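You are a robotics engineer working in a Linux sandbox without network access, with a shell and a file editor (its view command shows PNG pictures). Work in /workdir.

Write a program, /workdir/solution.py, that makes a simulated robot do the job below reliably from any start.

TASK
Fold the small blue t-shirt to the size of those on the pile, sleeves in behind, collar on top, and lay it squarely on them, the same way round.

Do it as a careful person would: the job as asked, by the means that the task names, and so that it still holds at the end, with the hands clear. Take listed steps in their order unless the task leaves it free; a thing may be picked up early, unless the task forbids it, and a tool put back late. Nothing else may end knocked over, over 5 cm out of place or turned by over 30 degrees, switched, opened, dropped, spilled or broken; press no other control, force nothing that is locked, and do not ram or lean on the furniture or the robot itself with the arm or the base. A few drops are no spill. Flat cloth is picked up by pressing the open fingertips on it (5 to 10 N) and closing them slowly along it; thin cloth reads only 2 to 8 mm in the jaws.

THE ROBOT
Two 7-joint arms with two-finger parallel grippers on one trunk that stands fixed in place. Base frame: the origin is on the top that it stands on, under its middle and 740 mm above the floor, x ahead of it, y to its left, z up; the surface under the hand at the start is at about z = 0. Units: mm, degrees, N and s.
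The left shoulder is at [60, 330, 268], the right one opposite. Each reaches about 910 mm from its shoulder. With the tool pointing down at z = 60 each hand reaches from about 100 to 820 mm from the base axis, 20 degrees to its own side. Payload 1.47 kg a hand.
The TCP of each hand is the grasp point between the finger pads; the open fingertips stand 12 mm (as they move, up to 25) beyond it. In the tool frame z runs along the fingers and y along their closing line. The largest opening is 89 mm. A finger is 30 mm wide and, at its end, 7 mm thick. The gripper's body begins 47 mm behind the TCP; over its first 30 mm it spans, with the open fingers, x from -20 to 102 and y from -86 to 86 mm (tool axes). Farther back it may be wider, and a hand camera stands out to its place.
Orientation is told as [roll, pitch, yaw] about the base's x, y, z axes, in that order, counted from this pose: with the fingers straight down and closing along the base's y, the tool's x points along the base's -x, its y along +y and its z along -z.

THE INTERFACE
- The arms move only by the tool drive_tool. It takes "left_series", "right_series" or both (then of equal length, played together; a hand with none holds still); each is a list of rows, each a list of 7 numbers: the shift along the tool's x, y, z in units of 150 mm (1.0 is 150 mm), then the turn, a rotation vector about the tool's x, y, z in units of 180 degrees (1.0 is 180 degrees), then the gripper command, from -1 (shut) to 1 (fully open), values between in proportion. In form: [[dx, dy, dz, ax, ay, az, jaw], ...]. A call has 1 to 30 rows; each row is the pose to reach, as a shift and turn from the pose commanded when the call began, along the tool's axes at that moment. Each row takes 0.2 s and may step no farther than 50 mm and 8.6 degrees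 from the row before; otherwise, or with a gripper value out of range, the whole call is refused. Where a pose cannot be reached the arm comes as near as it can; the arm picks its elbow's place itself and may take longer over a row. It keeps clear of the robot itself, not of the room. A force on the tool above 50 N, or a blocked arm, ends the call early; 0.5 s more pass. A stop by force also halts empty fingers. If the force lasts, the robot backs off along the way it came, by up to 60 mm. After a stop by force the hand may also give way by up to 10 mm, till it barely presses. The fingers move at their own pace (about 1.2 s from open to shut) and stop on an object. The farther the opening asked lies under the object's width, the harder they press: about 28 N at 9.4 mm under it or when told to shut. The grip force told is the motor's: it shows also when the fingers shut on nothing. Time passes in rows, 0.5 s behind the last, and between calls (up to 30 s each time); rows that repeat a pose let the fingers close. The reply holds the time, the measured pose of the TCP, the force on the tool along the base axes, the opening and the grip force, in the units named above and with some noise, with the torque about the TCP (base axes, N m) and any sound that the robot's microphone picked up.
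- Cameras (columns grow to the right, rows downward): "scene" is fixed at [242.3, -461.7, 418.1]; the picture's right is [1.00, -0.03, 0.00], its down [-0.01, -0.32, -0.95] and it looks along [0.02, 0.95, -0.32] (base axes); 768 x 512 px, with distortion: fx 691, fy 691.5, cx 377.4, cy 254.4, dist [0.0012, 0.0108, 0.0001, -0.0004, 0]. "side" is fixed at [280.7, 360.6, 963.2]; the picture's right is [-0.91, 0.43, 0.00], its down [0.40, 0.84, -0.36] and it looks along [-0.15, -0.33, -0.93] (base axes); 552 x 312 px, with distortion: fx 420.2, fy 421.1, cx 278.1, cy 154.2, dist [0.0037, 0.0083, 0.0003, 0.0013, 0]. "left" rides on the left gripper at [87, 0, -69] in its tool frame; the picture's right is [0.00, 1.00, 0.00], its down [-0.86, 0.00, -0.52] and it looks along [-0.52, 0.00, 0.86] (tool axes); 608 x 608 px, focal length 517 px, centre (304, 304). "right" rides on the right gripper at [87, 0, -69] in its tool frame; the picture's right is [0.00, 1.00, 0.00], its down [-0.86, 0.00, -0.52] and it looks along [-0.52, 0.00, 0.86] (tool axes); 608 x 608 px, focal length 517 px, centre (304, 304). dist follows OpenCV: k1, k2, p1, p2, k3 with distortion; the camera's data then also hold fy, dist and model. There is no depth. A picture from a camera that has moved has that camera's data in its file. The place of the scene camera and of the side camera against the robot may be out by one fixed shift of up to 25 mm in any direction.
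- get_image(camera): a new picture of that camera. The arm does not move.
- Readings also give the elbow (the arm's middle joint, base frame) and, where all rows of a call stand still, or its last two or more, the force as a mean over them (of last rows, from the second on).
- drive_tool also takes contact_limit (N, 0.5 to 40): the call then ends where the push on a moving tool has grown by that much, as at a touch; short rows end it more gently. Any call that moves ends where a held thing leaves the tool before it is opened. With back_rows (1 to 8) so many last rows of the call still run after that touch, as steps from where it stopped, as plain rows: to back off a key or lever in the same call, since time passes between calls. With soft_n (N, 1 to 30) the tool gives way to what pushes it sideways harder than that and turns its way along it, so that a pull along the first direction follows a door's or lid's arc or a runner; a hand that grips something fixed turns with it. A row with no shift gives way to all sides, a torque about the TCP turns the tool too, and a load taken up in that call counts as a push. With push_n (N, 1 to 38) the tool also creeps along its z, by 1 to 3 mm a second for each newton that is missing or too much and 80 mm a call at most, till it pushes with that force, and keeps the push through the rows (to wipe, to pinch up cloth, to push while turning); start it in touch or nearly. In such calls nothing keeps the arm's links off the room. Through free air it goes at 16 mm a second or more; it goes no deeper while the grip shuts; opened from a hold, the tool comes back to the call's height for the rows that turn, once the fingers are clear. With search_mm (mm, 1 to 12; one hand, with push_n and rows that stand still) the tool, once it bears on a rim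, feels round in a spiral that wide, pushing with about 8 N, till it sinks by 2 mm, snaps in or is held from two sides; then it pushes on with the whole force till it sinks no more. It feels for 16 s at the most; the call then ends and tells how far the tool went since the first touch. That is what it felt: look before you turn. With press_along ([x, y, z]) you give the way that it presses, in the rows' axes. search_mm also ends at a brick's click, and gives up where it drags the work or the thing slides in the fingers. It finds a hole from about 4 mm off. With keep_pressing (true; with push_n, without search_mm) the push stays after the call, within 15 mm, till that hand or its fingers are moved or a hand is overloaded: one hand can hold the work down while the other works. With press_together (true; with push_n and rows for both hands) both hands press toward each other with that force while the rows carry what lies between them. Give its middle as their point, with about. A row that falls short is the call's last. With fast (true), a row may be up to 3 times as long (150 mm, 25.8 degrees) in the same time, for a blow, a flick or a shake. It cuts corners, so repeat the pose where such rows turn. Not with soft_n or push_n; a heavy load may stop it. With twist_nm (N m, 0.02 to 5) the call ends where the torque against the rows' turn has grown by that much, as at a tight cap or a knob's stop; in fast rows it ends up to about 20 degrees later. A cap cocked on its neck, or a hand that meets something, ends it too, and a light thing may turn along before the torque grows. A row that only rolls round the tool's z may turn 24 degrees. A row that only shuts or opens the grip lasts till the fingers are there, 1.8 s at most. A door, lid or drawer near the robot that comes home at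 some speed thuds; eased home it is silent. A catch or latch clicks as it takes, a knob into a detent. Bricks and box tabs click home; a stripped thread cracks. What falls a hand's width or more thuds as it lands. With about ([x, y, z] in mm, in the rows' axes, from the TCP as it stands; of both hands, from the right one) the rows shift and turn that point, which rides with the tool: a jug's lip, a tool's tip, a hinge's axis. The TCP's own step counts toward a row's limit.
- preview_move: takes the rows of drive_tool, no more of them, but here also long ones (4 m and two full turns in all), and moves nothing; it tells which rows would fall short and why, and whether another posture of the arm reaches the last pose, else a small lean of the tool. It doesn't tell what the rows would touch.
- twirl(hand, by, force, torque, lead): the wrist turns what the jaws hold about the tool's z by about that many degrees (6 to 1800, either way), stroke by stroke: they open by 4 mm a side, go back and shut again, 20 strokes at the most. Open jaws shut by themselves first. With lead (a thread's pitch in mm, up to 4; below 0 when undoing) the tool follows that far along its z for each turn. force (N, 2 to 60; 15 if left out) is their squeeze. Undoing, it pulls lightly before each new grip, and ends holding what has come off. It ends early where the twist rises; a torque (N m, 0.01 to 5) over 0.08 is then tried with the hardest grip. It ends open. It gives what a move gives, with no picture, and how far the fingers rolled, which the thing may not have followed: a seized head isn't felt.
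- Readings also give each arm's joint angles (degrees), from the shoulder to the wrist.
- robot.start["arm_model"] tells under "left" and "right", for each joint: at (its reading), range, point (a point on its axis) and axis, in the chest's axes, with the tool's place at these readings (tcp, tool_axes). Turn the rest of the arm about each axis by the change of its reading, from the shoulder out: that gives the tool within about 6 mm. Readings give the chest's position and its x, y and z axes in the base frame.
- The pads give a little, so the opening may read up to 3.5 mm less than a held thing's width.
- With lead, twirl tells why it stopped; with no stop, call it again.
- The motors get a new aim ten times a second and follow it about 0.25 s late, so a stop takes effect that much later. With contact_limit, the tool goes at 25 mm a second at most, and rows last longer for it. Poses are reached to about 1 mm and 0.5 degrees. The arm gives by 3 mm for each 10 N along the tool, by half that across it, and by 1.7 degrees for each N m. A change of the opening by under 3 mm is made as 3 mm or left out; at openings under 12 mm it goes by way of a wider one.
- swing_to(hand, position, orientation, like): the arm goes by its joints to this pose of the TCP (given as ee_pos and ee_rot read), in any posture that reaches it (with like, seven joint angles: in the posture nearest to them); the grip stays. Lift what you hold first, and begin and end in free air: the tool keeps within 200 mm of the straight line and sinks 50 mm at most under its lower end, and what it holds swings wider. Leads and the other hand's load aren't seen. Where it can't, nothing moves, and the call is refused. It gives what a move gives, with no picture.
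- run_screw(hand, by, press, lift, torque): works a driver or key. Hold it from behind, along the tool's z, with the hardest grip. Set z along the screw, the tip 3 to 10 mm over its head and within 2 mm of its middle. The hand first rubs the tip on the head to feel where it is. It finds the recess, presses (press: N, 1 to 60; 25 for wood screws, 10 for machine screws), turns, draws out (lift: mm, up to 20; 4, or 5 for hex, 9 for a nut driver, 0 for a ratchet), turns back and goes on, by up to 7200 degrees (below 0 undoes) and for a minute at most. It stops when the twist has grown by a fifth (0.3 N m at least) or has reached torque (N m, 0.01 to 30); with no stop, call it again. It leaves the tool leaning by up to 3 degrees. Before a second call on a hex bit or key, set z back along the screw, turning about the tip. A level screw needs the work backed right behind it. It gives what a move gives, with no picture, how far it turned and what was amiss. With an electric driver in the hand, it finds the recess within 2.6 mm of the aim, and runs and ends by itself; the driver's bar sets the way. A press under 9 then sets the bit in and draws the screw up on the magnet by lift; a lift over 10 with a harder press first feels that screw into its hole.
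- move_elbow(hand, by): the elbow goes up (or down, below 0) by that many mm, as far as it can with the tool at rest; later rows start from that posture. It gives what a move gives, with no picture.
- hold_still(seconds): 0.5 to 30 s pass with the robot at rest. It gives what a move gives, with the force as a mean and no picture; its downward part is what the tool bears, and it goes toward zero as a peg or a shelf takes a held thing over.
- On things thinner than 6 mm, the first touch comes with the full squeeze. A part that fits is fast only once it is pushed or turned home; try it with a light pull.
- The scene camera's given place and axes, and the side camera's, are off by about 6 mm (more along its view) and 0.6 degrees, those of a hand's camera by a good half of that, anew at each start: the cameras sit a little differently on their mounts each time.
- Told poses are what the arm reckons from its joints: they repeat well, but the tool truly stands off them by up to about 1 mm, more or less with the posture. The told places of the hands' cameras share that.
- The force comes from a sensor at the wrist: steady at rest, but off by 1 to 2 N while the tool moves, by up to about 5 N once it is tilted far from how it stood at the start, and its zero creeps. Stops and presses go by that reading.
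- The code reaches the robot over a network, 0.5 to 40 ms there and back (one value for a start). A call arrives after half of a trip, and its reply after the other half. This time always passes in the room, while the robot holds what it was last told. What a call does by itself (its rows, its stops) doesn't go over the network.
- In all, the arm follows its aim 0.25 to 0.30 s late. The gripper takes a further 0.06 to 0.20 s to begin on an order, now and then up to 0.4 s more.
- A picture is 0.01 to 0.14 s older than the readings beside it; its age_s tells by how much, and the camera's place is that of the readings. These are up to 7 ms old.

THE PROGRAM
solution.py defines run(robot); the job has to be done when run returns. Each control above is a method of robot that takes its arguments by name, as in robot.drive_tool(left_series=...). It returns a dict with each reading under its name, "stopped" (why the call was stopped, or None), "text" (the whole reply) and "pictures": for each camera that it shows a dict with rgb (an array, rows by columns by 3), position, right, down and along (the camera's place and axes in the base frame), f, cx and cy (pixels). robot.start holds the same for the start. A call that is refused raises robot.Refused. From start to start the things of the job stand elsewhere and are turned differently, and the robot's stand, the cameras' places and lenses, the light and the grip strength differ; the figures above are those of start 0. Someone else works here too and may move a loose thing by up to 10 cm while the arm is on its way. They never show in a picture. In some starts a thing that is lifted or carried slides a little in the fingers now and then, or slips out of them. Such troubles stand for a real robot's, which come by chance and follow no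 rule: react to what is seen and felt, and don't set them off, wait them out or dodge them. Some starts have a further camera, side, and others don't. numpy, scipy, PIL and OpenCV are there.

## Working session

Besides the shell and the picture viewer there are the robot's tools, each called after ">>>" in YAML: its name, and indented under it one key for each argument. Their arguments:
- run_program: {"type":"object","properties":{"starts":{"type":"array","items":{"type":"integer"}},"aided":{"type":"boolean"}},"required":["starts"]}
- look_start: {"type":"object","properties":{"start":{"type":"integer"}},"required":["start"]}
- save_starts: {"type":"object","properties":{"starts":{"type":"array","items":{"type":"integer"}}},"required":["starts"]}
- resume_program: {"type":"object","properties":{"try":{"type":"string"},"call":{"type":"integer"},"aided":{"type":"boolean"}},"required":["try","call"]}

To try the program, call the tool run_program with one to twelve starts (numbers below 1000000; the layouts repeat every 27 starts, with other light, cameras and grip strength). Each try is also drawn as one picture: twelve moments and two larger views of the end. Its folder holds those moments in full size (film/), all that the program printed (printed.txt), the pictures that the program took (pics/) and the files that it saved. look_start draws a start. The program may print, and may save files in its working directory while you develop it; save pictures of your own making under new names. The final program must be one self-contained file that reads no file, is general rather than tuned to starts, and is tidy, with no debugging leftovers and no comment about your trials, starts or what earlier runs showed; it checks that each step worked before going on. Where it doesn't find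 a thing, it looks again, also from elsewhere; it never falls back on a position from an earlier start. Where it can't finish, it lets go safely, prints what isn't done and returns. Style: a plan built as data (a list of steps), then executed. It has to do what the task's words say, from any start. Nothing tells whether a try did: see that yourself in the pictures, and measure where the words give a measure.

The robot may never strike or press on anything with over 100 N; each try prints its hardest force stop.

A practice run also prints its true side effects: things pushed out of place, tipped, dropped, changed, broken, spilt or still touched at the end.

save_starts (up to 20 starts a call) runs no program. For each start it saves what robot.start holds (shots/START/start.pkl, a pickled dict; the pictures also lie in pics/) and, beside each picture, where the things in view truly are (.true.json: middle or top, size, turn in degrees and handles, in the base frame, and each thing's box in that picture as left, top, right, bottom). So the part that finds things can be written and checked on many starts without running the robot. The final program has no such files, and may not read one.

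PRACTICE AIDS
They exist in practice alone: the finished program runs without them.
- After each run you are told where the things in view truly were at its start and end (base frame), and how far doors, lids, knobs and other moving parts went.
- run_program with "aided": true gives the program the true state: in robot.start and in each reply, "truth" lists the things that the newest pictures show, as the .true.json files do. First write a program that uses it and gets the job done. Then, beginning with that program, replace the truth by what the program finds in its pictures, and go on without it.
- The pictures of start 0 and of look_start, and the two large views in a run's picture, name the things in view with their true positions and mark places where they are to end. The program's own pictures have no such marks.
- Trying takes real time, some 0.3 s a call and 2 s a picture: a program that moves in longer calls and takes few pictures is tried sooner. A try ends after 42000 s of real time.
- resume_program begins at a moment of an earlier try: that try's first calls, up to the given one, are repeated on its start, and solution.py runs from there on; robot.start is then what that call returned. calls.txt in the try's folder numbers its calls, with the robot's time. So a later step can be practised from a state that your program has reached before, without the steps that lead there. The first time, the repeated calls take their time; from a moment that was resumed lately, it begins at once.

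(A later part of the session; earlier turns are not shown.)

```bash
cd /workdir && cat head.py base.py
```

```text
"""Folds the small t-shirt and lays it on the pile.

The shirt is lifted by two ends and trailed out face down, its sides and sleeves are turned over onto its back, the hem is
brought up to the shoulders, and the packet is laid over onto the pile, which turns its collar up. Every step looks with a
hand's camera before and after it acts; where one goes wrong, the shirt is spread out anew.
"""

import re
from itertools import combinations, permutations, product

import cv2
import numpy as np
from scipy import ndimage
from scipy.optimize import least_squares
from scipy.spatial import cKDTree
from scipy.spatial.transform import Rotation

HANDS = ("left", "right")
SIDE = {"left": 1, "right": -1}
OTHER = {"left": "right", "right": "left"}
TOOL_DOWN = np.diag([-1.0, 1.0, -1.0])
CAMERA_IN_TOOL = np.array([87.0, 0.0, -69.0])
CAMERA_SLANT = 31.1
OPEN = 89.0
BASES = {"left": np.array([60.0, 330.0, 268.0]), "right": np.array([60.0, -330.0, 268.0])}


def norm(v):
    return np.linalg.norm(v, axis=-1)


def unit(v):
    return v / np.maximum(norm(v)[..., None], 1e-9)


def heading(v):
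    v = np.asarray(v, float)
    return np.degrees(np.arctan2(v[..., 1], v[..., 0]))


def toward(angle):
    return np.stack([np.cos(np.radians(angle)), np.sin(np.radians(angle))], -1)


def wrap(angle):
    return (angle + 180.0) % 360.0 - 180.0


def turned(v, angle):
    c, s = toward(angle)
    return np.asarray(v, float) @ np.array([[c, s], [-s, c]])


def tip_length(opening):
    """How far the fingertips stand beyond the TCP."""
    return np.sqrt(55.0 ** 2 - (opening / 2 - 9) ** 2) - 30.0


# A pose is [x, y, z, spin, lean x, lean y, opening]: spin is the heading of the hand's camera
# side, lean the angle from straight down times the way that the fingers point.

def pose(xy, z, spin, lean=(0, 0), opening=0.0):
    return np.array([xy[0], xy[1], z, spin, lean[0], lean[1], opening], float)


def changed(p, xy=None, z=None, spin=None, lean=None, opening=None):
    p = p.copy()
    for where, value in ((slice(0, 2), xy), (2, z), (3, spin), (slice(4, 6), lean), (6, opening)):
        if value is not None:
            p[where] = value
    return p


def axes_of(poses):
    """The tool's axes as columns, for one pose or an array of them."""
    flat = np.radians(np.reshape(poses, (-1, 7)))
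    zero = np.zeros(len(flat))
    turn = Rotation.from_rotvec(np.c_[flat[:, 5], -flat[:, 4], zero]) * Rotation.from_rotvec(np.c_[zero, zero, flat[:, 3] + np.pi])
    return (turn.as_matrix() @ TOOL_DOWN).reshape(np.shape(poses)[:-1] + (3, 3))


def bearing(hand, xy):
    return heading(np.asarray(xy)[..., :2] - BASES[hand][:2])


def eye(position, spin, pitch):
    """Pose that puts the camera at position, looking pitch degrees from straight down, over the fingers."""
    p = pose((0, 0), 0, spin, toward(spin) * (CAMERA_SLANT - pitch), OPEN)
    p[:3] = np.asarray(position, float) - axes_of(p) @ CAMERA_IN_TOOL
    return p


PARKED = {hand: pose((310, 330 * SIDE[hand]), 480, 0, opening=OPEN) for hand in HANDS}
PARKED_JOINTS = [0, -34, 0, 105, 0, 110, 0]


class Setback(Exception):
    """A step did not work out; the shirt has to be spread out anew."""


class Miss(Exception):
    """The hands did not get to the cloth or caught none; the step can be tried again."""


class Arms:
    """Moves the hands through poses and keeps what was last commanded."""

    def __init__(self, robot):
        self.robot = robot
        self.reply = robot.start
        self.at = {}
        for hand in HANDS:
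            opening = self.opening(hand)
            self.at[hand] = pose((0, 0), 0, 0, opening=0.0 if opening < 12 else opening)
            self.adopt(hand)

    def opening(self, hand):
        return self.reply[hand + "_opening"]

    def force(self, hand):
        return np.array(self.reply[hand + "_ft_force"])

    def position(self, hand):
        return np.array(self.reply[hand + "_ee_pos"], float)

    def adopt(self, hand):
        """Takes the measured pose as the commanded one."""
        turn = Rotation.from_euler("xyz", self.reply[hand + "_ee_rot"], degrees=True).as_matrix()
        z = (turn @ TOOL_DOWN)[:, 2]
        lean = unit(z[:2]) * np.degrees(np.arccos(np.clip(-z[2], -1, 1)))
        upright = cv2.Rodrigues(np.radians([-lean[1], lean[0], 0.0]))[0] @ turn
        place = self.position(hand)
        if self.force(hand)[2] > 3:
            place[2] -= 0.3 * self.force(hand)[2]
        wound = bearing(hand, place) + SIDE[hand] * self.reply[hand + "_joint angles"][6]
        spin = wound + wrap(heading(upright[:, 0]) + 180 - wound)
        self.at[hand] = pose(place, place[2], spin, lean, self.at[hand][6])

    def rows(self, paths, step, turn):
        """Cuts the paths, which pass their way points together, into rows."""
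        last = {h: self.at[h] for h in paths}
        rows = {h: [] for h in paths}
        for k in range(max(map(len, paths.values()))):
            goal = {h: path[min(k, len(path) - 1)] for h, path in paths.items()}
            count = 1
            for h in paths:
                d = goal[h] - last[h]
                angle = np.hypot(d[3], np.linalg.norm(d[4:6]))
                while True:
                    count = max(count, int(np.ceil(max(np.linalg.norm(d[:3]) / step, angle / turn) - 1e-6)))
                    frames = axes_of(np.linspace(last[h], goal[h], count + 1))
                    cosine = min(np.trace(a.T @ b) for a, b in zip(frames, frames[1:])) / 2 - 0.5
                    if cosine > np.cos(np.radians(turn + 0.2)):
                        break
                    count += 1
            for h in paths:
                rows[h] += [last[h] + (goal[h] - last[h]) * i / count for i in range(1, count + 1)]
            last = goal
        return rows

    def series(self, rows, winding=False):
        """Poses as the rows of one call; winding counts their turns on past a half turn."""
        series = {}
        for hand, poses in rows.items():
            poses, frame = np.array(poses), axes_of(self.at[hand])
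            turns = Rotation.from_matrix(frame.T @ axes_of(poses)).as_rotvec() / np.pi
            for i in range(1, len(turns) if winding else 0):
                turns[i] = min((turns[i], turns[i] - 2 * unit(turns[i])), key=lambda turn: norm(turn - turns[i - 1]))
            jaws = np.clip(2 * poses[:, 6] / OPEN - 1, -1, 1)
            series[hand + "_series"] = np.c_[(poses[:, :3] - self.at[hand][:3]) @ frame / 150, turns, jaws].tolist()
        return series

    def shortfall(self, paths):
        """By how many mm and degrees the robot expects to fall short of the paths."""
        rows = {h: poses[:30] for h, poses in self.rows(paths, 600.0, 70.0).items()}
        try:
            text = self.robot.preview_move(**self.series(rows, winding=True))["text"]
        except self.robot.Refused:
            print('PREVIEW refused')  #D
            return 0.0
        if "fall short" in text: print('PREVIEW', text[:200].replace('\n', ' / '))  #D
        figures = re.findall(r"short by ([\d.]+) mm and ([\d.]+) degrees", text)
        return max([float(mm) + float(degrees) for mm, degrees in figures], default=50.0 * ("fall short" in text))

    def go(self, paths, step=48.0, turn=8.2, **options):
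        """Plays the paths (hand: pose or list of poses); returns why it stopped early, or None."""
        rows = self.rows({h: p if isinstance(p, list) else [p] for h, p in paths.items()}, step, turn)
        for first in range(0, len(next(iter(rows.values()))), 30):
            part = {hand: poses[first:first + 30] for hand, poses in rows.items()}
            self.reply = self.robot.drive_tool(**self.series(part), **options)
            stopped = self.reply["stopped"]
            for hand, poses in part.items():
                self.at[hand] = poses[-1].copy()
                short = f"{hand} hand out of reach" in self.reply["text"]
                if stopped or short or "push_n" in options or norm(self.at[hand][:3] - self.position(hand)) > 8:
                    self.adopt(hand)
            if stopped:
                return stopped
        return None

    def parked(self, hand):
        return norm(self.position(hand) - PARKED[hand][:3]) < 15

    def straighten(self, hand):
        """Swings an arm into its parked posture if it has got stuck on the way or holds its elbow out of line."""
        joints = self.reply[hand + "_joint angles"]
        if self.parked(hand) and abs(self.reply[hand + "_elbow"][1] - BASES[hand][1]) < 45 and joints[5] > 0:
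            return
        try:
            self.reply = self.robot.swing_to(hand=hand, position=PARKED[hand][:3].tolist(), orientation=[0, 0, 180],
                                             like=PARKED_JOINTS)
        except self.robot.Refused:
            print('SWING refused')  #D
            return
        self.adopt(hand)

    def picture(self, camera):
        return self.robot.get_image(camera=camera)["pictures"][camera]


def project(picture, points):
    d = np.asarray(points, float) - picture["position"]
    depth = np.maximum(d @ picture["along"], 1e-3)
    return np.stack([picture["cx"] + picture["f"] * (d @ picture["right"]) / depth,
                     picture["cy"] + picture["f"] * (d @ picture["down"]) / depth], -1)


def on_plane(picture, pixels, z):
    pixels = np.asarray(pixels, float)
    rays = (picture["along"] + (pixels[..., :1] - picture["cx"]) / picture["f"] * picture["right"]
            + (pixels[..., 1:] - picture["cy"]) / picture["f"] * picture["down"])
    return (picture["position"] + rays * (z - picture["position"][2]) / rays[..., 2:])[..., :2]


def finger_shade():
    mask = np.zeros((608, 608), np.uint8)
    left = np.array([[0, 445], [30, 383], [92, 383], [128, 495], [92, 608], [0, 608]])
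    cv2.fillPoly(mask, [left, np.array([[608, 445], [572, 383], [490, 383], [457, 490], [495, 608], [608, 608]])], 1)
    return mask.astype(bool)


FINGERS = finger_shade()


def disc(radius):
    return cv2.getStructuringElement(cv2.MORPH_ELLIPSE, (2 * radius + 1, 2 * radius + 1))


def blueness(rgb, blur):
    smooth = cv2.GaussianBlur(rgb.astype(np.float32), (0, 0), blur)
    return (smooth[..., 2] - smooth[..., 0]) / (smooth[..., 2] + smooth[..., 0] + 12), smooth.max(2)
```

```bash
cd /workdir && cat top.py plan.py
```

```text
# The table is mapped in square cells; rows run along x and columns along y.

CELL = 2.0
GRID_ORIGIN = np.array([-100.0, -900.0])
GRID_SHAPE = (500, 900)


def cells(xy):
    """Map pixels (column, row) of places on the table."""
    return ((np.asarray(xy, float) - GRID_ORIGIN) / CELL)[..., ::-1]


def places(pixels):
    return np.asarray(pixels, float)[..., ::-1] * CELL + GRID_ORIGIN


GRID = places(np.dstack(np.indices(GRID_SHAPE)[::-1]))


def sample(grid, xy):
    where = np.moveaxis(cells(xy)[..., ::-1], -1, 0)
    return ndimage.map_coordinates(grid, where.reshape(2, -1), order=1, mode="nearest").reshape(where.shape[1:])


def filled(polygon):
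    mask = np.zeros(GRID_SHAPE, np.uint8)
    cv2.fillPoly(mask, [np.round(cells(polygon) * 8).astype(np.int32)], 1, shift=3)
    return mask.astype(bool)


def depth_in(mask):
    """Distance to the mask's edge, below zero outside of it."""
    inside, outside = (cv2.distanceTransform(m.astype(np.uint8), cv2.DIST_L2, 5) for m in (mask, ~mask))
    return np.where(mask, inside - 0.5, 0.5 - outside) * CELL


def patches(mask, least):
    """The connected parts of at least that area, largest first."""
    labels, _ = ndimage.label(mask)
    areas = np.bincount(labels.ravel())[1:] * CELL ** 2
    return [labels == i + 1 for i in np.argsort(-areas) if areas[i] >= least]


class View:
    """A picture as a map of the plane at height z."""

    def __init__(self, picture, z):
        self.picture = picture
        self.eye = np.asarray(picture["position"], float)
        uv = np.clip(project(picture, np.dstack([GRID, np.full(GRID_SHAPE, z)])), -50, 700).astype(np.float32)
        clear = cv2.erode((~FINGERS).astype(np.uint8), disc(2), borderValue=0)
        self.rgb = cv2.remap(picture["rgb"], uv, None, cv2.INTER_LINEAR, borderMode=cv2.BORDER_REPLICATE)
        self.seen = cv2.remap(clear, uv, None, cv2.INTER_NEAREST).astype(bool)
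        blue, self.bright = blueness(self.rgb, 0.6)
        wood = blue[self.seen & (blue < -0.08)]
        self.blue = blue - (np.median(wood) if len(wood) else -0.25)
        self.cloth = self.find_cloth()

    def find_cloth(self):
        bluish = (self.blue > 0.25) & (self.bright > 8) & self.seen
        labels, count = ndimage.label(cv2.morphologyEx(bluish.astype(np.uint8), cv2.MORPH_OPEN, disc(1)))
        index = np.arange(count + 1)
        dyed = ndimage.sum(self.blue > 0.37, labels, index) > np.maximum(150, 0.4 * np.bincount(labels.ravel()))
        dyed[0] = False
        return ndimage.binary_fill_holes(dyed[labels])

    def logo(self, patch):
        """Where the pale print shows on a patch of cloth."""
        inner = depth_in(patch) > 5
        if not inner.any():
            return inner
        pale = (self.bright > 1.3 * np.median(self.bright[patch])) & (self.blue < 0.7 * np.median(self.blue[patch]))
        return cv2.morphologyEx((inner & pale).astype(np.uint8), cv2.MORPH_OPEN, disc(1)).astype(bool)

    def whole(self, patch):
        return not (cv2.dilate(patch.astype(np.uint8), disc(2)).astype(bool) & ~self.seen).any()

    def edges(self):
        shade = np.log(cv2.GaussianBlur(self.rgb.astype(np.float32), (0, 0), 1.3) + 10)
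        slope = np.hypot(*np.gradient(shade, axis=(0, 1))).max(2)
        return slope > 0.06

    def creases(self):
        shade = np.log(cv2.GaussianBlur(self.rgb.sum(2).astype(np.float32), (0, 0), 1.2) + 20)
        return np.hypot(*np.gradient(shade)) > 0.05


def outline(mask, spacing=3.0):
    """Evenly spaced points round the largest patch, counter-clockwise."""
    contours = cv2.findContours(mask.astype(np.uint8), cv2.RETR_EXTERNAL, cv2.CHAIN_APPROX_NONE)[0]
    contour = places(max(contours, key=cv2.contourArea)[:, 0])
    return resample(ndimage.gaussian_filter1d(contour, 1.0, axis=0, mode="wrap"), spacing)


def resample(polygon, spacing):
    if cv2.contourArea(polygon.astype(np.float32), oriented=True) < 0:
        polygon = polygon[::-1]
    ring = np.vstack([polygon, polygon[:1]])
    run = np.r_[0, np.cumsum(np.linalg.norm(np.diff(ring, axis=0), axis=1))]
    at = np.linspace(0, run[-1], int(run[-1] / spacing), endpoint=False)
    return np.stack([np.interp(at, run, ring[:, 0]), np.interp(at, run, ring[:, 1])], 1)


def tips(ring, arm=11, widest=135):
    """The outline's outward corners, sharpest first: (place, inward direction, angle)."""
    a, b = np.roll(ring, arm, 0) - ring, np.roll(ring, -arm, 0) - ring
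    angle = np.degrees(np.arctan2(b[:, 0] * a[:, 1] - b[:, 1] * a[:, 0], (a * b).sum(1))) % 360
    sharp = (angle == ndimage.minimum_filter1d(angle, 2 * arm - 3, mode="wrap")) & (angle < widest)
    found = [(ring[i], unit(unit(a[i]) + unit(b[i])), angle[i]) for i in np.flatnonzero(sharp)]
    return sorted(found, key=lambda tip: tip[2])


def merged(views, layers):
    """Takes each cell from the view that sees it most squarely."""
    distance = [np.where(v.seen, np.linalg.norm(GRID - v.eye[:2], axis=2), 1e6) for v in views]
    return np.choose(np.argmin(distance, axis=0), layers) & (np.min(distance, axis=0) < 1e6)


def bare_top(views, cloth):
    """The table top that lies open round the cloth, and under it; thin marks on it are grain or shadows, broadest next to the trunk."""
    blocked = merged(views, [v.edges() for v in views]) | ~np.any([v.seen for v in views], axis=0)
    blocked &= depth_in(np.any([v.cloth for v in views], axis=0)) < -35
    wide = depth_in(~blocked) > 30
    labels, _ = ndimage.label(wide)
    depth = depth_in(labels == np.bincount(labels[cloth & wide]).argmax())
    return (depth_in(depth > -38) > 8) | ((depth_in(depth > -58) > 28) & (norm(GRID) < 220))


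# An arm is a chain of balls: column, upper arm, forearm, wrist, gripper, camera and fingers.

COLUMN = np.array([[0.0, 0.0, -210.0], [0.0, 0.0, -110.0], [0.0, 0.0, 0.0]])
HAND_BALLS = np.array([[0, 0, -247], [0, 0, -170], [0, 0, -100], [0, 40, -60], [0, -40, -60], [80, 0, -75], [0, 0, 0]], float)
RADII = np.array([62, 55, 72, 65, 65, 65, 55, 50, 52, 48, 45, 45, 30, 30, 28, 22], float)
MAST = np.array([[0.0, 0.0, 40.0], [0.0, 0.0, 110.0], [-40.0, 0.0, 250.0], [-60.0, 0.0, 400.0]])
TRUNK = np.vstack([BASES["left"] + COLUMN, BASES["right"] + COLUMN, MAST])
TRUNK_RADII = np.array([78, 72, 72] * 2 + [55] * 4, float)
FINGERTIP = 24.0
AMPLE = 25.0
PARTED, BRUSH = 30.0, 36.0
LEANS = np.vstack([[0, 0]] + [size * toward(np.arange(0, 360, 45)) for size in (13, 27, 42)])
MORE_LEANS = np.vstack([[0, 0]] + [size * toward(np.arange(0, 360, 30)) for size in (10, 20, 31, 43, 55, 67, 78)])


def arm_balls(hand, poses):
    """Middles of the balls, and the distance from the shoulder to the wrist."""
    axes, shoulder = axes_of(poses), BASES[hand]
    lower = poses[..., None, :3] + HAND_BALLS @ np.swapaxes(axes, -1, -2)
    z, reach = axes[..., 2], lower[..., 0, :] - shoulder
    reach = reach - 76 * unit(reach - z * (reach * z).sum(-1, keepdims=True))
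    span, line = norm(reach), unit(reach)
    along = np.clip((span ** 2 + 298 ** 2 - 351 ** 2) / (2 * span + 1e-6), -297, 297)[..., None]
    elbow = along * line + np.sqrt(298 ** 2 - along ** 2) * unit([0, 0, 1] - line * line[..., 2:])
    links = [elbow * t for t in (0.35, 0.7, 1)] + [elbow + (reach - elbow) * t for t in (0.33, 0.66, 1)]
    column = np.broadcast_to(COLUMN, lower.shape[:-2] + COLUMN.shape)
    return np.concatenate([shoulder + column, shoulder + np.stack(links, -2), lower], -2), span


def gap(a, a_radii, b, b_radii):
    squared = (a * a).sum(-1)[..., None] + (b * b).sum(-1)[..., None, :] - 2 * a @ np.swapaxes(b, -1, -2)
    return (np.sqrt(np.maximum(squared, 0)) - a_radii[:, None] - b_radii).min((-1, -2))


def shared(*paths):
    """The ways of sharing one or two paths out to the hands."""
    return [dict(zip(hands, paths)) for hands in permutations(HANDS, len(paths))]


class Room:
    """Where the table top is free, and how well the arms fit over it."""

    def __init__(self, top, pile, pile_height):
        rows = np.flatnonzero(top.sum(1) > 100)
        self.wall = GRID[rows[-1], 0, 0] + 10
        self.free = depth_in(top & ~pile)
        self.off_pile, self.pile_height = -depth_in(pile), pile_height
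        self.clear_of_tall = depth_in(top | (GRID[..., 0] < self.wall - 170)) + 10

    def ease(self, hand, poses):
        """Room to spare for one arm, in mm, and its balls."""
        balls, span = arm_balls(hand, poses)
        lower, radii = balls[..., 8:, :], RADII[8:]
        xy, z = lower[..., :2], lower[..., 2]
        things = [np.maximum(sample(self.free, xy) + 8, z - 55), np.maximum(sample(self.clear_of_tall, xy), z - 220),
                  self.wall - 10 - lower[..., 0], np.maximum(sample(self.off_pile, xy), z - self.pile_height) - 6]
        limits = [636 - span, 0.4 * (span - 140), 3 * (np.min(things, axis=0) - radii).min(-1), 3 * (z - radii - 15)[..., :-1].min(-1),
                  gap(lower, radii, TRUNK, TRUNK_RADII)]
        return np.min(limits, axis=0), balls

    def ease_of_both(self, poses):
        (left, left_balls), (right, right_balls) = (self.ease(hand, poses[hand]) for hand in HANDS)
        return np.minimum(np.minimum(left, right), gap(left_balls, RADII, right_balls, RADII))

    def ease_along(self, paths):
        """The least room to spare on the way through these poses."""
        poses = {h: np.vstack([np.linspace(a, b, 8) for a, b in zip(path, path[1:])]) for h, path in paths.items()}
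        return (self.ease_of_both(poses) if len(poses) == 2 else self.ease(*next(iter(poses.items())))[0]).min()

    def windings(self, hand, paths):
        """The spins that a hand may begin its path with, half a turn apart; the one that suits wrist and camera comes first."""
        path = np.array(paths[hand])
        out = bearing(hand, path)

        def trouble(spins):
            camera = path[:, :2] + 90 * toward(spins)
            crowded = max(150 - norm(camera[:, None] - TRUNK[[0, 3, 6], :2]).min(), camera[:, 0].max() + 60 - self.wall, 0)
            if len(paths) == 2:
                crowded += max(300 - norm(camera - np.array(paths[OTHER[hand]])[:, :2]).min(), 0) / 3
            return max(np.abs(spins - out).max() - 160, 0) + 0.3 * crowded + 0.02 * np.abs(spins - out).max()
        either = [min((path[:, 3] + 360 * k + half for k in range(-2, 3)), key=trouble) for half in (0, 180)]
        return [spins[0] for spins in sorted(either, key=trouble)]

    def fit(self, paths, spins=None, pinch=True, leans=LEANS, twisting=0.0):
        """Turns paths of the fingertips into paths of the hands, leaned as far as they need to be.

        At a pinch, the first point, both fingers have to stand level; twisting is the price of a degree of lean along the
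        pinched fold at the end. Returns the room to spare and the paths."""
        options, ease, balls, strain = {}, {}, {}, 0
        for hand, path in paths.items():
            path = np.array(path)
            first = spins[hand] if spins else self.windings(hand, paths)[0]
            wanted, out = path[:, 3] + 180 * np.round((first - path[0, 3]) / 180), bearing(hand, path)
            path[:, 3] = np.clip(wanted, out - 162, out + 162)
            strain = max(strain, np.abs(wanted - path[:, 3]).max())
            poses = np.repeat(path[:, None], len(leans), 1)
            poses[..., 4:6] += leans
            if pinch:
                poses[0, :, 4:6] = path[0, 4:6] + np.linspace(-30, 30, len(leans))[:, None] * toward(path[0, 3])
            axes = axes_of(poses)
            poses[..., :3] -= FINGERTIP * axes[..., 2]
            poses[..., 2] += 15 * np.abs(axes[..., 2, 0]) + (7 + poses[..., 6] / 2) * np.abs(axes[..., 2, 1])
            options[hand] = poses
            ease[hand], balls[hand] = self.ease(hand, poses)
        cost = {h: 0.25 * norm(options[h][..., 4:6] - np.array(paths[h])[:, None, 4:6]) for h in paths}
        for hand in paths:
            cost[hand][0] *= 2 if pinch else 1
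            cost[hand][-2:] += twisting * np.abs(leans @ toward(paths[hand][-1][3]))
        if len(paths) == 2:
            spare = np.minimum(np.minimum(ease["left"][:, :, None], ease["right"][:, None]),
                               gap(balls["left"][:, :, None], RADII, balls["right"][:, None], RADII))
            merit = np.minimum(spare, AMPLE) - cost["left"][:, :, None] - cost["right"][:, None]
            picks = dict(zip(HANDS, np.divmod(merit.reshape(len(merit), -1).argmax(1), len(leans))))
        else:
            (hand,) = paths
            merit = np.minimum(ease[hand], AMPLE) - cost[hand]
            picks = {hand: merit.argmax(1)}
        fitted = {h: [poses[i] for poses, i in zip(options[h], picks[h])] for h in paths}
        worst = min(merit.reshape(len(merit), -1).max(1).min(), self.ease_along(fitted) + 8)
        crossing = max(r[1] - l[1] for l, r in zip(paths["left"], paths["right"])) if len(paths) == 2 else 0
        return worst - max(strain - 10, 0) - 0.2 * max(crossing - 100, 0), fitted

    def best_fit(self, *paths):
        """Fits one or two fingertip paths to the hands that they suit better."""
        return max((self.fit(share) for share in shared(*paths)), key=lambda fitted: fitted[0])

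    def ways(self, shares, **options):
        """All fits of these shares of the work, with each hand turned either way round; the roomiest comes first."""
        ways = []
        for paths in shares:
            windings = {hand: self.windings(hand, paths) for hand in paths}
            for picks in product((0, 1), repeat=len(paths)):
                spare, fitted = self.fit(paths, {h: windings[h][pick] for h, pick in zip(paths, picks)}, **options)
                ways.append((spare - 3 * sum(picks), fitted))
        return sorted(ways, key=lambda way: -way[0])

    def site(self, footprint, merit, angle, near):
        """The frame, turned about by angle and not far from near, where the footprint lies free and merit(frame) is best."""
        centres, middle = np.array(list(product(range(120, 740, 30), range(-420, 560, 30))), float), footprint.mean(0)

        def framed(q):
            return Frame(q[:2], q[2]).shifted(-middle)

        def worth(q):
            parts = np.r_[min(sample(self.free, framed(q).to_table(footprint)).min() + 10, AMPLE), merit(framed(q))]
            return parts.min() + 0.3 * parts.mean() - 0.06 * abs(q[2] - angle) - 0.03 * max(norm(q[:2] - near) - 250, 0)

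        ranked, scatter = [], np.random.default_rng(0)
        for turn in angle + np.arange(-60, 61, 12):
            spread = centres[:, None] + Frame((0, 0), turn).to_table(footprint - middle)
            far = np.max([norm(centres - BASES[hand][:2]) for hand in HANDS], axis=0)
            crowded = np.maximum(135 - norm(spread[:, :, None] - TRUNK[[0, 3, 6], :2]).min((1, 2)), 0)
            rough = np.minimum(sample(self.free, spread).min(1), AMPLE) - 0.5 * crowded - 0.15 * np.abs(far - 480)
            seeds = []
            for centre in centres[np.argsort(-rough)[:100]]:
                if len(seeds) < 9 and all(norm(centre - seed[:2]) > 55 for seed in seeds):
                    seeds.append(np.r_[centre, turn])
            ranked += [(worth(seed), seed) for seed in seeds]
        for kept, trials, size in ((20, 10, 20), (40, 10, 24), (16, 24, 12), (6, 36, 7), (2, 36, 4)):
            ranked.sort(key=lambda entry: -entry[0])
            for i, _ in product(range(kept), range(trials)):
                if max(entry[0] for entry in ranked) < 22:
                    q = ranked[i][1] + size * scatter.normal(size=3) * [1, 1, 0.3]
                    ranked[i] = max(ranked[i], (worth(q), q), key=lambda entry: entry[0])
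        return framed(max(ranked, key=lambda entry: entry[0])[1])


class Frame:
    """Axes on the table: u across a shirt, to the left, and v down from its collar, which points along angle."""

    def __init__(self, origin, angle):
        self.origin, self.angle = np.asarray(origin, float), float(angle)
        self.axes = np.array([toward(self.angle + 90), -toward(self.angle)])

    def to_table(self, uv):
        return self.origin + np.asarray(uv, float) @ self.axes

    def from_table(self, xy):
        return (np.asarray(xy, float) - self.origin) @ self.axes.T

    def turned_about(self, uv, angle):
        pivot = self.to_table(uv)
        return Frame(pivot + turned(self.origin - pivot, angle), self.angle + angle)

    def shifted(self, uv):
        return Frame(self.to_table(uv), self.angle)

    def path(self, points, ridge, brush=BRUSH):
        """Fingertip path through (u, v, z) points; ridge is the way of the pinched fold, from the collar's.

        Letting go takes one more point: the parted fingers brush on over the edge that they held."""
        points = np.array(points, float)
        path = [pose(self.to_table(p[:2]), p[2], self.angle + ridge) for p in points]
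        if brush:
            path[-1][6] = PARTED
            path.append(changed(path[-1], xy=path[-1][:2] + brush * unit(path[-1][:2] - path[-2][:2])))
        return path
```

```bash
cd /workdir && cat folds.py
```

```text
# The shirt lying flat, as (u, v) points from the middle of its collar round one side to the hem.

HALF_WIDTH, LENGTH = 155.0, 440.0
HALF_SHAPE = np.array([[0, 12], [22, 9], [41, 0], [58, 16], [145, 57], [245, 110], [194, 199], [HALF_WIDTH, 186], [HALF_WIDTH, LENGTH]])
SHAPE = np.vstack([HALF_SHAPE, HALF_SHAPE[:0:-1] * [-1, 1]])
FOOTPRINT = np.vstack([resample(SHAPE * [0.94, 1], 40), [(u, v) for u in (-70, 70) for v in (100, 220, 340)]])
CUFF = np.array([228.0, 140.0])
BITE = 28.0
JAWS = 42.0
INSET = BITE - JAWS / 2
LOOP = 13.0
TAPER = 12.0
SHOULDER = np.array([152.0, 60.0])
PRINT_DOWN = 143.0
HEM_GRIP = 2 * HALF_WIDTH - 42
SPACING, HEM_SPACING, HEM_SLANT = 116.0, 104.0, 8.0
FOLD_BITE, FOLD_JAWS = 32.0, 50.0
# How far the shirt may be drawn forward before its hem is folded up, and how much room that has to gain.
PULLS = {0: 0.0, 30: 8.0, 55: 8.5, 80: 9.0}


class Lay:
    """Lays the hanging shirt out: both hands go down and back, so that it trails out flat on a site."""

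    def __init__(self, site, by_hem=True):
        self.frame = site if by_hem else site.turned_about((0, LENGTH / 2), 180)
        self.hang = LENGTH - BITE - (0 if by_hem else 50)
        self.left = 1 if abs(wrap(self.frame.angle)) < 90 else -1

    def paths(self, width):
        course = ((-35, self.hang + 55), (-22, self.hang + 8), (0.5 * self.hang, 0.46 * self.hang), (self.hang - 12, 9))
        return {h: self.frame.path([(self.left * SIDE[h] * width / 2, v, z) for v, z in course], 90) for h in HANDS}

    def lift(self, left, right):
        """Lifts two grips, whose spins point into the cloth, to hang over the frame, each turned to face the other."""
        line, width = heading(left - right), norm((left - right)[:2])
        swing = wrap(self.frame.angle + 90 * self.left - 90) - wrap(line - 90)
        middle, above = (left + right)[:2] / 2, self.frame.to_table((0, 170))
        paths = {}
        for hand, grip in zip(HANDS, (left, right)):
            facing = wrap(line + 90 + 90 * SIDE[hand] - grip[3])
            paths[hand] = [pose(middle + t * (above - middle) + SIDE[hand] * width / 2 * toward(line + t * swing), z,
                                grip[3] + t * (swing + facing)) for t, z in ((0, 0), (0.15, 120), (0.6, 290), (1, self.hang + 50))]
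        return paths

    def ways(self, room, left, right):
        """Fits the lift and the lay together."""
        lift, lay = self.lift(left, right), self.paths(HEM_GRIP)
        return room.ways([{h: lift[h] + [changed(p, spin=lift[h][-1][3]) for p in lay[h]] for h in HANDS}])

    def held(self, edge):
        """Whether an edge lies where the hands let go."""
        return self.frame.from_table(np.mean(edge, axis=0))[1] > self.hang - 90


def cuff_path(frame, side, cuff):
    """Draws a sleeve out flat by its cuff, which lies at (u, v) with u counted outward."""
    bite = np.clip(cuff[0] - HALF_WIDTH - 2, 15, BITE)
    v = np.clip(CUFF[1] - 14, cuff[1] - 22, cuff[1] + 3)
    start = cuff[0] - bite + JAWS / 2
    end = max(CUFF[0] + 2 - bite - 0.6 * max(v - 135, 0), start - 2)
    course = [(start, cuff[1], 0), (start - 8, cuff[1], 13), (end, v, 13)]
    return frame.path(np.array(course) * [side, 1, 1], 0, brush=14)


def sleeve_path(frame, side, crease, cuff):
    """Turns a sleeve over onto the back, about the line at crease."""
    reach, v, end = cuff[0] - BITE - crease, cuff[1], max(cuff[1], min(cuff[1] + 25, CUFF[1] - 10))
    course = [(cuff[0] - INSET, v, 0), (crease + reach - 3, v, 0.3 * reach), (crease + 0.38 * reach, (v + end) / 2, 0.86 * reach),
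              (crease - 0.25 * reach, end, 0.76 * reach), (crease - reach + LOOP, end, 16)]
    return frame.path(np.array(course) * [side, 1, 1], 0)


def corner_path(frame, side, crease, corner, slack=0.0):
    """Turns a corner of the hem over onto the back, giving way toward the collar by slack."""
    v, end = corner[1] - 20, 2 * (crease - TAPER) - (corner[0] - BITE) + LOOP
    taut = v + np.clip(LENGTH - corner[1], 0, 20) - slack
    course = [(corner[0] - INSET, v, 0), (corner[0] - BITE, v, 18), (0.6 * corner[0] + 0.4 * end - 5, taut, 42),
              (0.3 * corner[0] + 0.7 * end - 5, taut, 38), (end, taut, 14)]
    return frame.path(np.array(course) * [side, 1, 1], 0)


def side_paths(frame, side, crease, cuff, corner, slack=0.0):
    """The paths for a side's sleeve and for its corner; the later ones take hold farther in, where there may be more room."""
    return ([sleeve_path(frame, side, crease, cuff - (inset, 0)) for inset in (0, 28)],
            [corner_path(frame, side, crease, corner - inset, slack) for inset in ((0, 0), (0, 25), (24, 0))])


def hem_paths(frame, grips, length, shift=0.0):
    """Carries the hem, taken at two (u, v), over to the shoulders and by shift to the left, folding the shirt to that length.

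    The hands stand close together, so they do not cross, and they lean apart."""
    paths, end = [], 2 * length - LENGTH + BITE + LOOP
    for (u, hem), inward in zip(grips, (-1, 1)):
        arm = (hem - BITE - end) / 2
        crease = end + arm
        course = [(u, hem - INSET, 0), (u, crease + 0.8 * arm, 0.35 * arm), (u + shift / 2, crease + 0.2 * arm, 0.75 * arm),
                  (u + shift, crease - 0.4 * arm, 0.65 * arm), (u + shift, end, 24)]
        paths.append([changed(p, lean=inward * HEM_SLANT * frame.axes[0]) for p in frame.path(course, 90)])
    return dict(zip(HANDS, sorted(paths, key=lambda path: -path[0][1])))


def hem_merit(room, frame):
    """The room for folding the hem up, if need be after the shirt has been drawn forward."""
    best = -np.inf
    for pull, price in PULLS.items():
        if best < 18 - price:
            paths = hem_paths(frame.shifted((0, -pull)), [(HEM_SPACING / 2, LENGTH), (-HEM_SPACING / 2, LENGTH)], 212)
            best = max(best, room.fit({hand: [path[0], path[2], path[5]] for hand, path in paths.items()})[0] - 5 - price)
    return best


def folding_merit(room, frame):
    """The room that the arms have for the three folds in this frame."""
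    merits = [hem_merit(room, frame)]
    for side in (1, -1):
        paths = sleeve_path(frame, side, 92, CUFF)[::4], corner_path(frame, side, 92, (HALF_WIDTH, LENGTH))[::4]
        together = room.best_fit(*paths)[0]
        merits.append(together if together > 0 else max(together, min(min(room.best_fit(path)[0] for path in paths) - 15, 0)))
    return merits


def side_merit(room, frame, side):
    """The room for turning that side over if need be by one hand, first the corner and then the sleeve."""
    parts = side_paths(frame, side, 92, CUFF, np.array([HALF_WIDTH, LENGTH]))
    return min(max(room.best_fit(path)[0] - 4 * rank for rank, path in enumerate(paths)) for paths in parts)


def site_merit(room, frame):
    paths = {hand: path[::2] for hand, path in Lay(frame).paths(HEM_GRIP).items()}
    return [min(room.fit(paths, pinch=False)[0] + 8, AMPLE), *folding_merit(room, frame)]


class Packet:
    """The folded shirt on the table, in a frame that runs down its middle."""

    def __init__(self, patch, frame):
        self.frame, self.profile = frame, Profile(patch, frame)
        self.width = sum(self.profile.chest())
        self.length = np.median(self.profile.bottom(np.arange(-60, 61, 10)))
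        self.fullness = patch.sum() * CELL ** 2 / (self.width * self.length)
        self.overhang = overhang(patch, self.frame, self.width, self.length)

    def grip(self, u):
        """The v at which a hand stands to pinch the fold."""
        return self.profile.bottom(u) - FOLD_BITE + FOLD_JAWS / 2

    def lift(self, frame, u):
        """The path that takes the packet, lying in this frame, by its fold at u and lifts it until it hangs."""
        hang = self.length - FOLD_BITE
        return frame.path([(u, self.grip(u), 0), (u, 0.8 * hang, 0.7 * hang), (u, 0.7 * hang, hang + 125)], 90, brush=0)

    def turns(self, room, angle):
        """Ways for one hand to draw the packet round by the middle of its fold, until its collar points about that way.

        Each is the fingertip's path and the frame in which it ends; the best comes first."""
        turns, grip = [], self.grip(0)
        corners = [(u * self.width / 2, v * self.length) for u in (-1, 1) for v in (0, 0.5, 1)]
        full = (angle - self.frame.angle) % 360
        pulls = [(0, 0), *product((70, 140, 210), (0, 2, 4, 6))]
        for turn, (pull, when) in product((full, full - 25, full - 335, full - 360), pulls):
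            frames = [self.frame, self.frame.shifted((0, 5))]
            for k in range(8):
                frames += [frames[-1].shifted((0, pull))] * bool(pull and k == when)
                frames.append(frames[-1].turned_about((0, grip - 140), turn / 8))
            path = [pose(f.to_table((0, grip)), 12 * (i > 0), f.angle + 90) for i, f in enumerate(frames)]
            path += frames[-1].path([(0, grip, 12), (0, grip + 30, 10)], 90)[1:]
            frames.append(frames[-1].shifted((0, 30)))
            lying = min(sample(room.free, f.to_table(corners)).min() for f in frames[2:])
            if lying > -40:
                taking = room.fit({h: self.lift(frames[-1].shifted((0, 20)), -SIDE[h] * SPACING / 2)[:2] for h in HANDS})[0]
                parts = [room.best_fit(path)[0], min(lying + 5, AMPLE), taking]
                merit = min(parts) + 0.3 * np.mean(parts) - 0.01 * (pull + abs(turn)) - 0.1 * abs(wrap(frames[-1].angle - angle))
                turns.append((merit, path, frames[-1]))
        return [entry[1:] for entry in sorted(turns, key=lambda entry: -entry[0])]

    def transfer(self, pile, hand, slant, short):
        """The path that hangs the packet by its fold and trails it over the pile, ending short of its place.

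        All the way the fingers point by slant toward the other hand."""
        u = SIDE[hand] * max(self.width - 54, SPACING) / 2
        z, hang = pile.height + 14, self.length - FOLD_BITE
        start, end = -35 + min(short, 30), (pile.length + self.length) / 2 - 30 - short
        take = self.lift(self.frame, -u)
        course = [(start, z + hang + 53), (start + 12, z + hang - 14 - min(short, 50)), (0.48 * end, z + 0.62 * (hang - short)), (end, z + 20)]
        give = pile.frame.path([(u, v, height) for v, height in course], 90)
        path = take + [changed(p, spin=take[0][3] + wrap(pile.frame.angle - self.frame.angle - 180)) for p in give]
        return [changed(p, lean=SIDE[hand] * slant * toward(p[3])) for p in path]


def overhang(patch, frame, width, length):
    """How far the patch stands out over a rectangle that has its collar at the frame."""
    return (np.abs(frame.from_table(outline(patch)) - (0, length / 2)) - (width / 2, length / 2)).max()


def edge_grips(patch, first, second):
    """Grips just inside of an edge's two corners, their spins pointing along it."""
    along, depth = unit(second - first), depth_in(patch)
    inward = turned(along, 90)
    grips = []
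    for corner, way in ((first, along), (second, -along)):
        for offset in range(21, 50, 4):
            line = corner + offset * way + np.arange(-25, 40)[:, None] * inward
            edge = line[np.argmax(sample(depth, line) > 0)]
            if sample(depth, edge + BITE * inward) > 12:
                break
        grips.append(pose(edge + INSET * inward, 0, heading(way)))
    return grips


def straight_edges(ring):
    """Edges of the outline that could be the hem, likeliest first: (doubt, first end, second end)."""
    index = cKDTree(ring).query([tip[0] for tip in tips(ring, widest=145)])[1]
    edges = []
    for first, last in permutations(index, 2):
        run = np.roll(ring, -first, 0)[:(last - first) % len(ring) + 1]
        length, along = norm(run[-1] - run[0]), unit(run[-1] - run[0])
        if not 250 < length < 350 or len(run) * 3 > 1.15 * length:
            continue
        s, off = ((run[6:-6] - run[0]) @ np.array([along, turned(along, 90)]).T).T
        curve = np.polyval(np.polyfit(s, off, 2), s)
        legs = ring[first - 22] - run[0], ring[(last + 22) % len(ring)] - run[-1]
        slants = [wrap(heading(leg) - heading(along) - 90) for leg in legs]
        doubt = abs(length - 2 * HALF_WIDTH + 8) / 16 + (off - curve).std() / 1.2 + np.ptp(curve) / 15 + np.abs(slants).sum() / 50
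        edges.append((doubt, run[0], run[-1]))
    return sorted((edge for edge in edges if edge[0] < 5.5), key=lambda edge: edge[0])


def end_corners(ring, way):
    """The two corners at that end of the outline, counter-clockwise."""
    def merit(pair):
        (a, _, a_angle), (b, _, b_angle) = pair
        return (a + b) @ way / 2 - 0.5 * abs((b - a) @ turned(way, 90) - 2 * HALF_WIDTH + 15) - 0.15 * (a_angle + b_angle)
    first, second = max(permutations(tips(ring, widest=150), 2), key=merit)
    return first[0], second[0]


def nearest_corners(ring, frame, corner):
    """The places of the outline next to a flat shirt's corner and its mirror image, counter-clockwise, and how far off they lie."""
    corners = frame.to_table([corner, corner * [-1, 1]])
    gaps, index = cKDTree(ring).query(corners if corner[1] > LENGTH / 2 else corners[::-1])
    return tuple(ring[index]), gaps.sum()


class Profile:
    """The edges of a patch of cloth in a shirt's frame."""

    ACROSS, DOWN = np.arange(-300, 301, 2.0), np.arange(-80, 541, 2.0)

    def __init__(self, patch, frame):
        self.frame = frame
        uv = np.dstack(np.meshgrid(self.ACROSS, self.DOWN))
        self.inside = sample(patch.astype(np.float32), frame.to_table(uv)) > 0.5

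    def side(self, side, v):
        """How far out that side lies at these v."""
        return np.interp(v, self.DOWN, np.where(self.inside, side * self.ACROSS, -300).max(1) + 1)

    def chest(self):
        """How far out the folded sides lie on the left and on the right."""
        return [np.median(self.side(side, np.arange(60, 190, 10))) for side in (1, -1)]

    def middle(self):
        left, right = self.chest()
        return (left - right) / 2

    def cuff(self, side):
        """Where to take that side's cuff, a little below its upper corner, with u counted outward."""
        v = np.arange(50, 216, 2.0)
        out = self.side(side, v)
        if out.max() < HALF_WIDTH + 22:
            return np.array([self.side(side, 130), 130])
        upper = v[np.argmax(np.where(out > HALF_WIDTH + 20, out - 0.6 * v, -np.inf))]
        return np.array([self.side(side, upper + 26), upper + 26])

    def top(self, u):
        return np.interp(u, self.ACROSS, np.where(self.inside, self.DOWN[:, None], 540).min(0) - 1)

    def bottom(self, u):
        return np.interp(u, self.ACROSS, np.where(self.inside, self.DOWN[:, None], -80).max(0) + 1)


def shoulder_line(u):
    return np.interp(np.abs(u), *HALF_SHAPE[:5].T)


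def settled(patch, frame, sides, span=(230, 400)):
    """The frame that fits the collar and the straight sides; sides tells their u, or None where they are folded in."""
    depth = depth_in(patch)
    u, v = np.linspace(-80, 80, 21), np.linspace(*span, 12)
    collar = np.c_[u, shoulder_line(u)]
    free = [side for side, at in sides.items() if at is None]
    profile = Profile(patch, frame)

    def misfit(q):
        at = {**sides, **dict(zip(free, q[3:]))}
        points = np.vstack([collar] + [np.c_[side * (at[side] - (side in free) * TAPER * v / LENGTH), v] for side in at])
        moved = Frame(frame.origin + q[:2], frame.angle + q[2] / 4)
        return sample(depth, moved.to_table(points))
    start = np.r_[0, 0, 0, [np.median(profile.side(side, v)) for side in free]]
    q = least_squares(misfit, start, loss="soft_l1", f_scale=3.0,
                      jac=lambda q: np.stack([misfit(q + e) - misfit(q - e) for e in np.eye(len(q))], 1) / 2).x
    return Frame(frame.origin + q[:2], frame.angle + q[2] / 4)


def squared(patch, frame):
    """The frame of a folded shirt: square to its fold and its sides, and beginning where the collar's tips would be."""
    ring = outline(patch)
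    ring = ring[frame.from_table(ring)[:, 1] > 55]

    def misfit(q):
        u, v = frame.turned_about((0, 110), q[0] / 2).from_table(ring).T
        return np.max([u - q[1], -u - q[2], v - q[3]], axis=0)
    u, v = frame.from_table(ring).T
    q = least_squares(misfit, [0, u.max() - 4, -u.min() - 4, v.max() - 4], loss="soft_l1", f_scale=2.0).x
    frame = frame.turned_about((0, 110), q[0] / 2).shifted(((q[1] - q[2]) / 2, 0))
    return frame.shifted((0, Profile(patch, frame).top(np.arange(-60, 61, 5)).mean() - 8))


def best_match(patch, expected, print_at):
    """The frame in which most of the patch's outline follows that of a flat shirt, and the share that does.

    A print in its place counts too. Where two fit about equally well, the one whose collar points the expected way is taken."""
    home = Frame((600, 0), 0)
    depth = depth_in(filled(home.to_table(SHAPE)))
    sleeves = filled(home.to_table([(-270, 50), (270, 50), (230, 225), (-230, 225)]))
    reward = np.exp(-(depth / 10) ** 2) - np.clip(-depth / 30 - 0.4, 0, 1) * np.where(sleeves, 0.3, 1.5)
    ring, middle = outline(patch, 10.0), GRID[patch].mean(0)
    middles = np.array(list(product(range(-84, 85, 12), range(140, 321, 12))))
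    matches = []
    for angle in range(-180, 180, 4):
        scores = sample(reward, home.to_table(Frame(middle, angle).from_table(ring) + middles[:, None])).mean(1)
        if print_at is not None:
            scores += 0.09 * np.exp(-(norm(Frame(middle, angle).from_table(print_at) + middles - (0, PRINT_DOWN)) / 45) ** 2)
        matches.append((scores.max(), Frame(middle, angle).shifted(-middles[scores.argmax()])))
    share, frame = max(matches, key=lambda m: m[0] + 0.07 * (expected is not None and abs(wrap(m[1].angle - expected)) < 25))
    return frame, share


def lying_open(patch, frame):
    """The frame, refined, and how far the patch is from a shirt spread out in it (1 is just fit to fold)."""
    frame = settled(patch, frame, {1: HALF_WIDTH, -1: HALF_WIDTH})
    profile = Profile(patch, frame)
    u, v = np.linspace(-80, 80, 21), np.linspace(240, 390, 16)
    sides = np.abs([profile.side(side, v) - HALF_WIDTH for side in (1, -1)])
    collar = np.abs(profile.top(u) - shoulder_line(u))
    hem = np.abs(profile.bottom(1.4 * u) - LENGTH)
    return frame, max(sides.mean() / 9, sides.max() / 25, collar.mean() / 9, hem.max() / 25)
```

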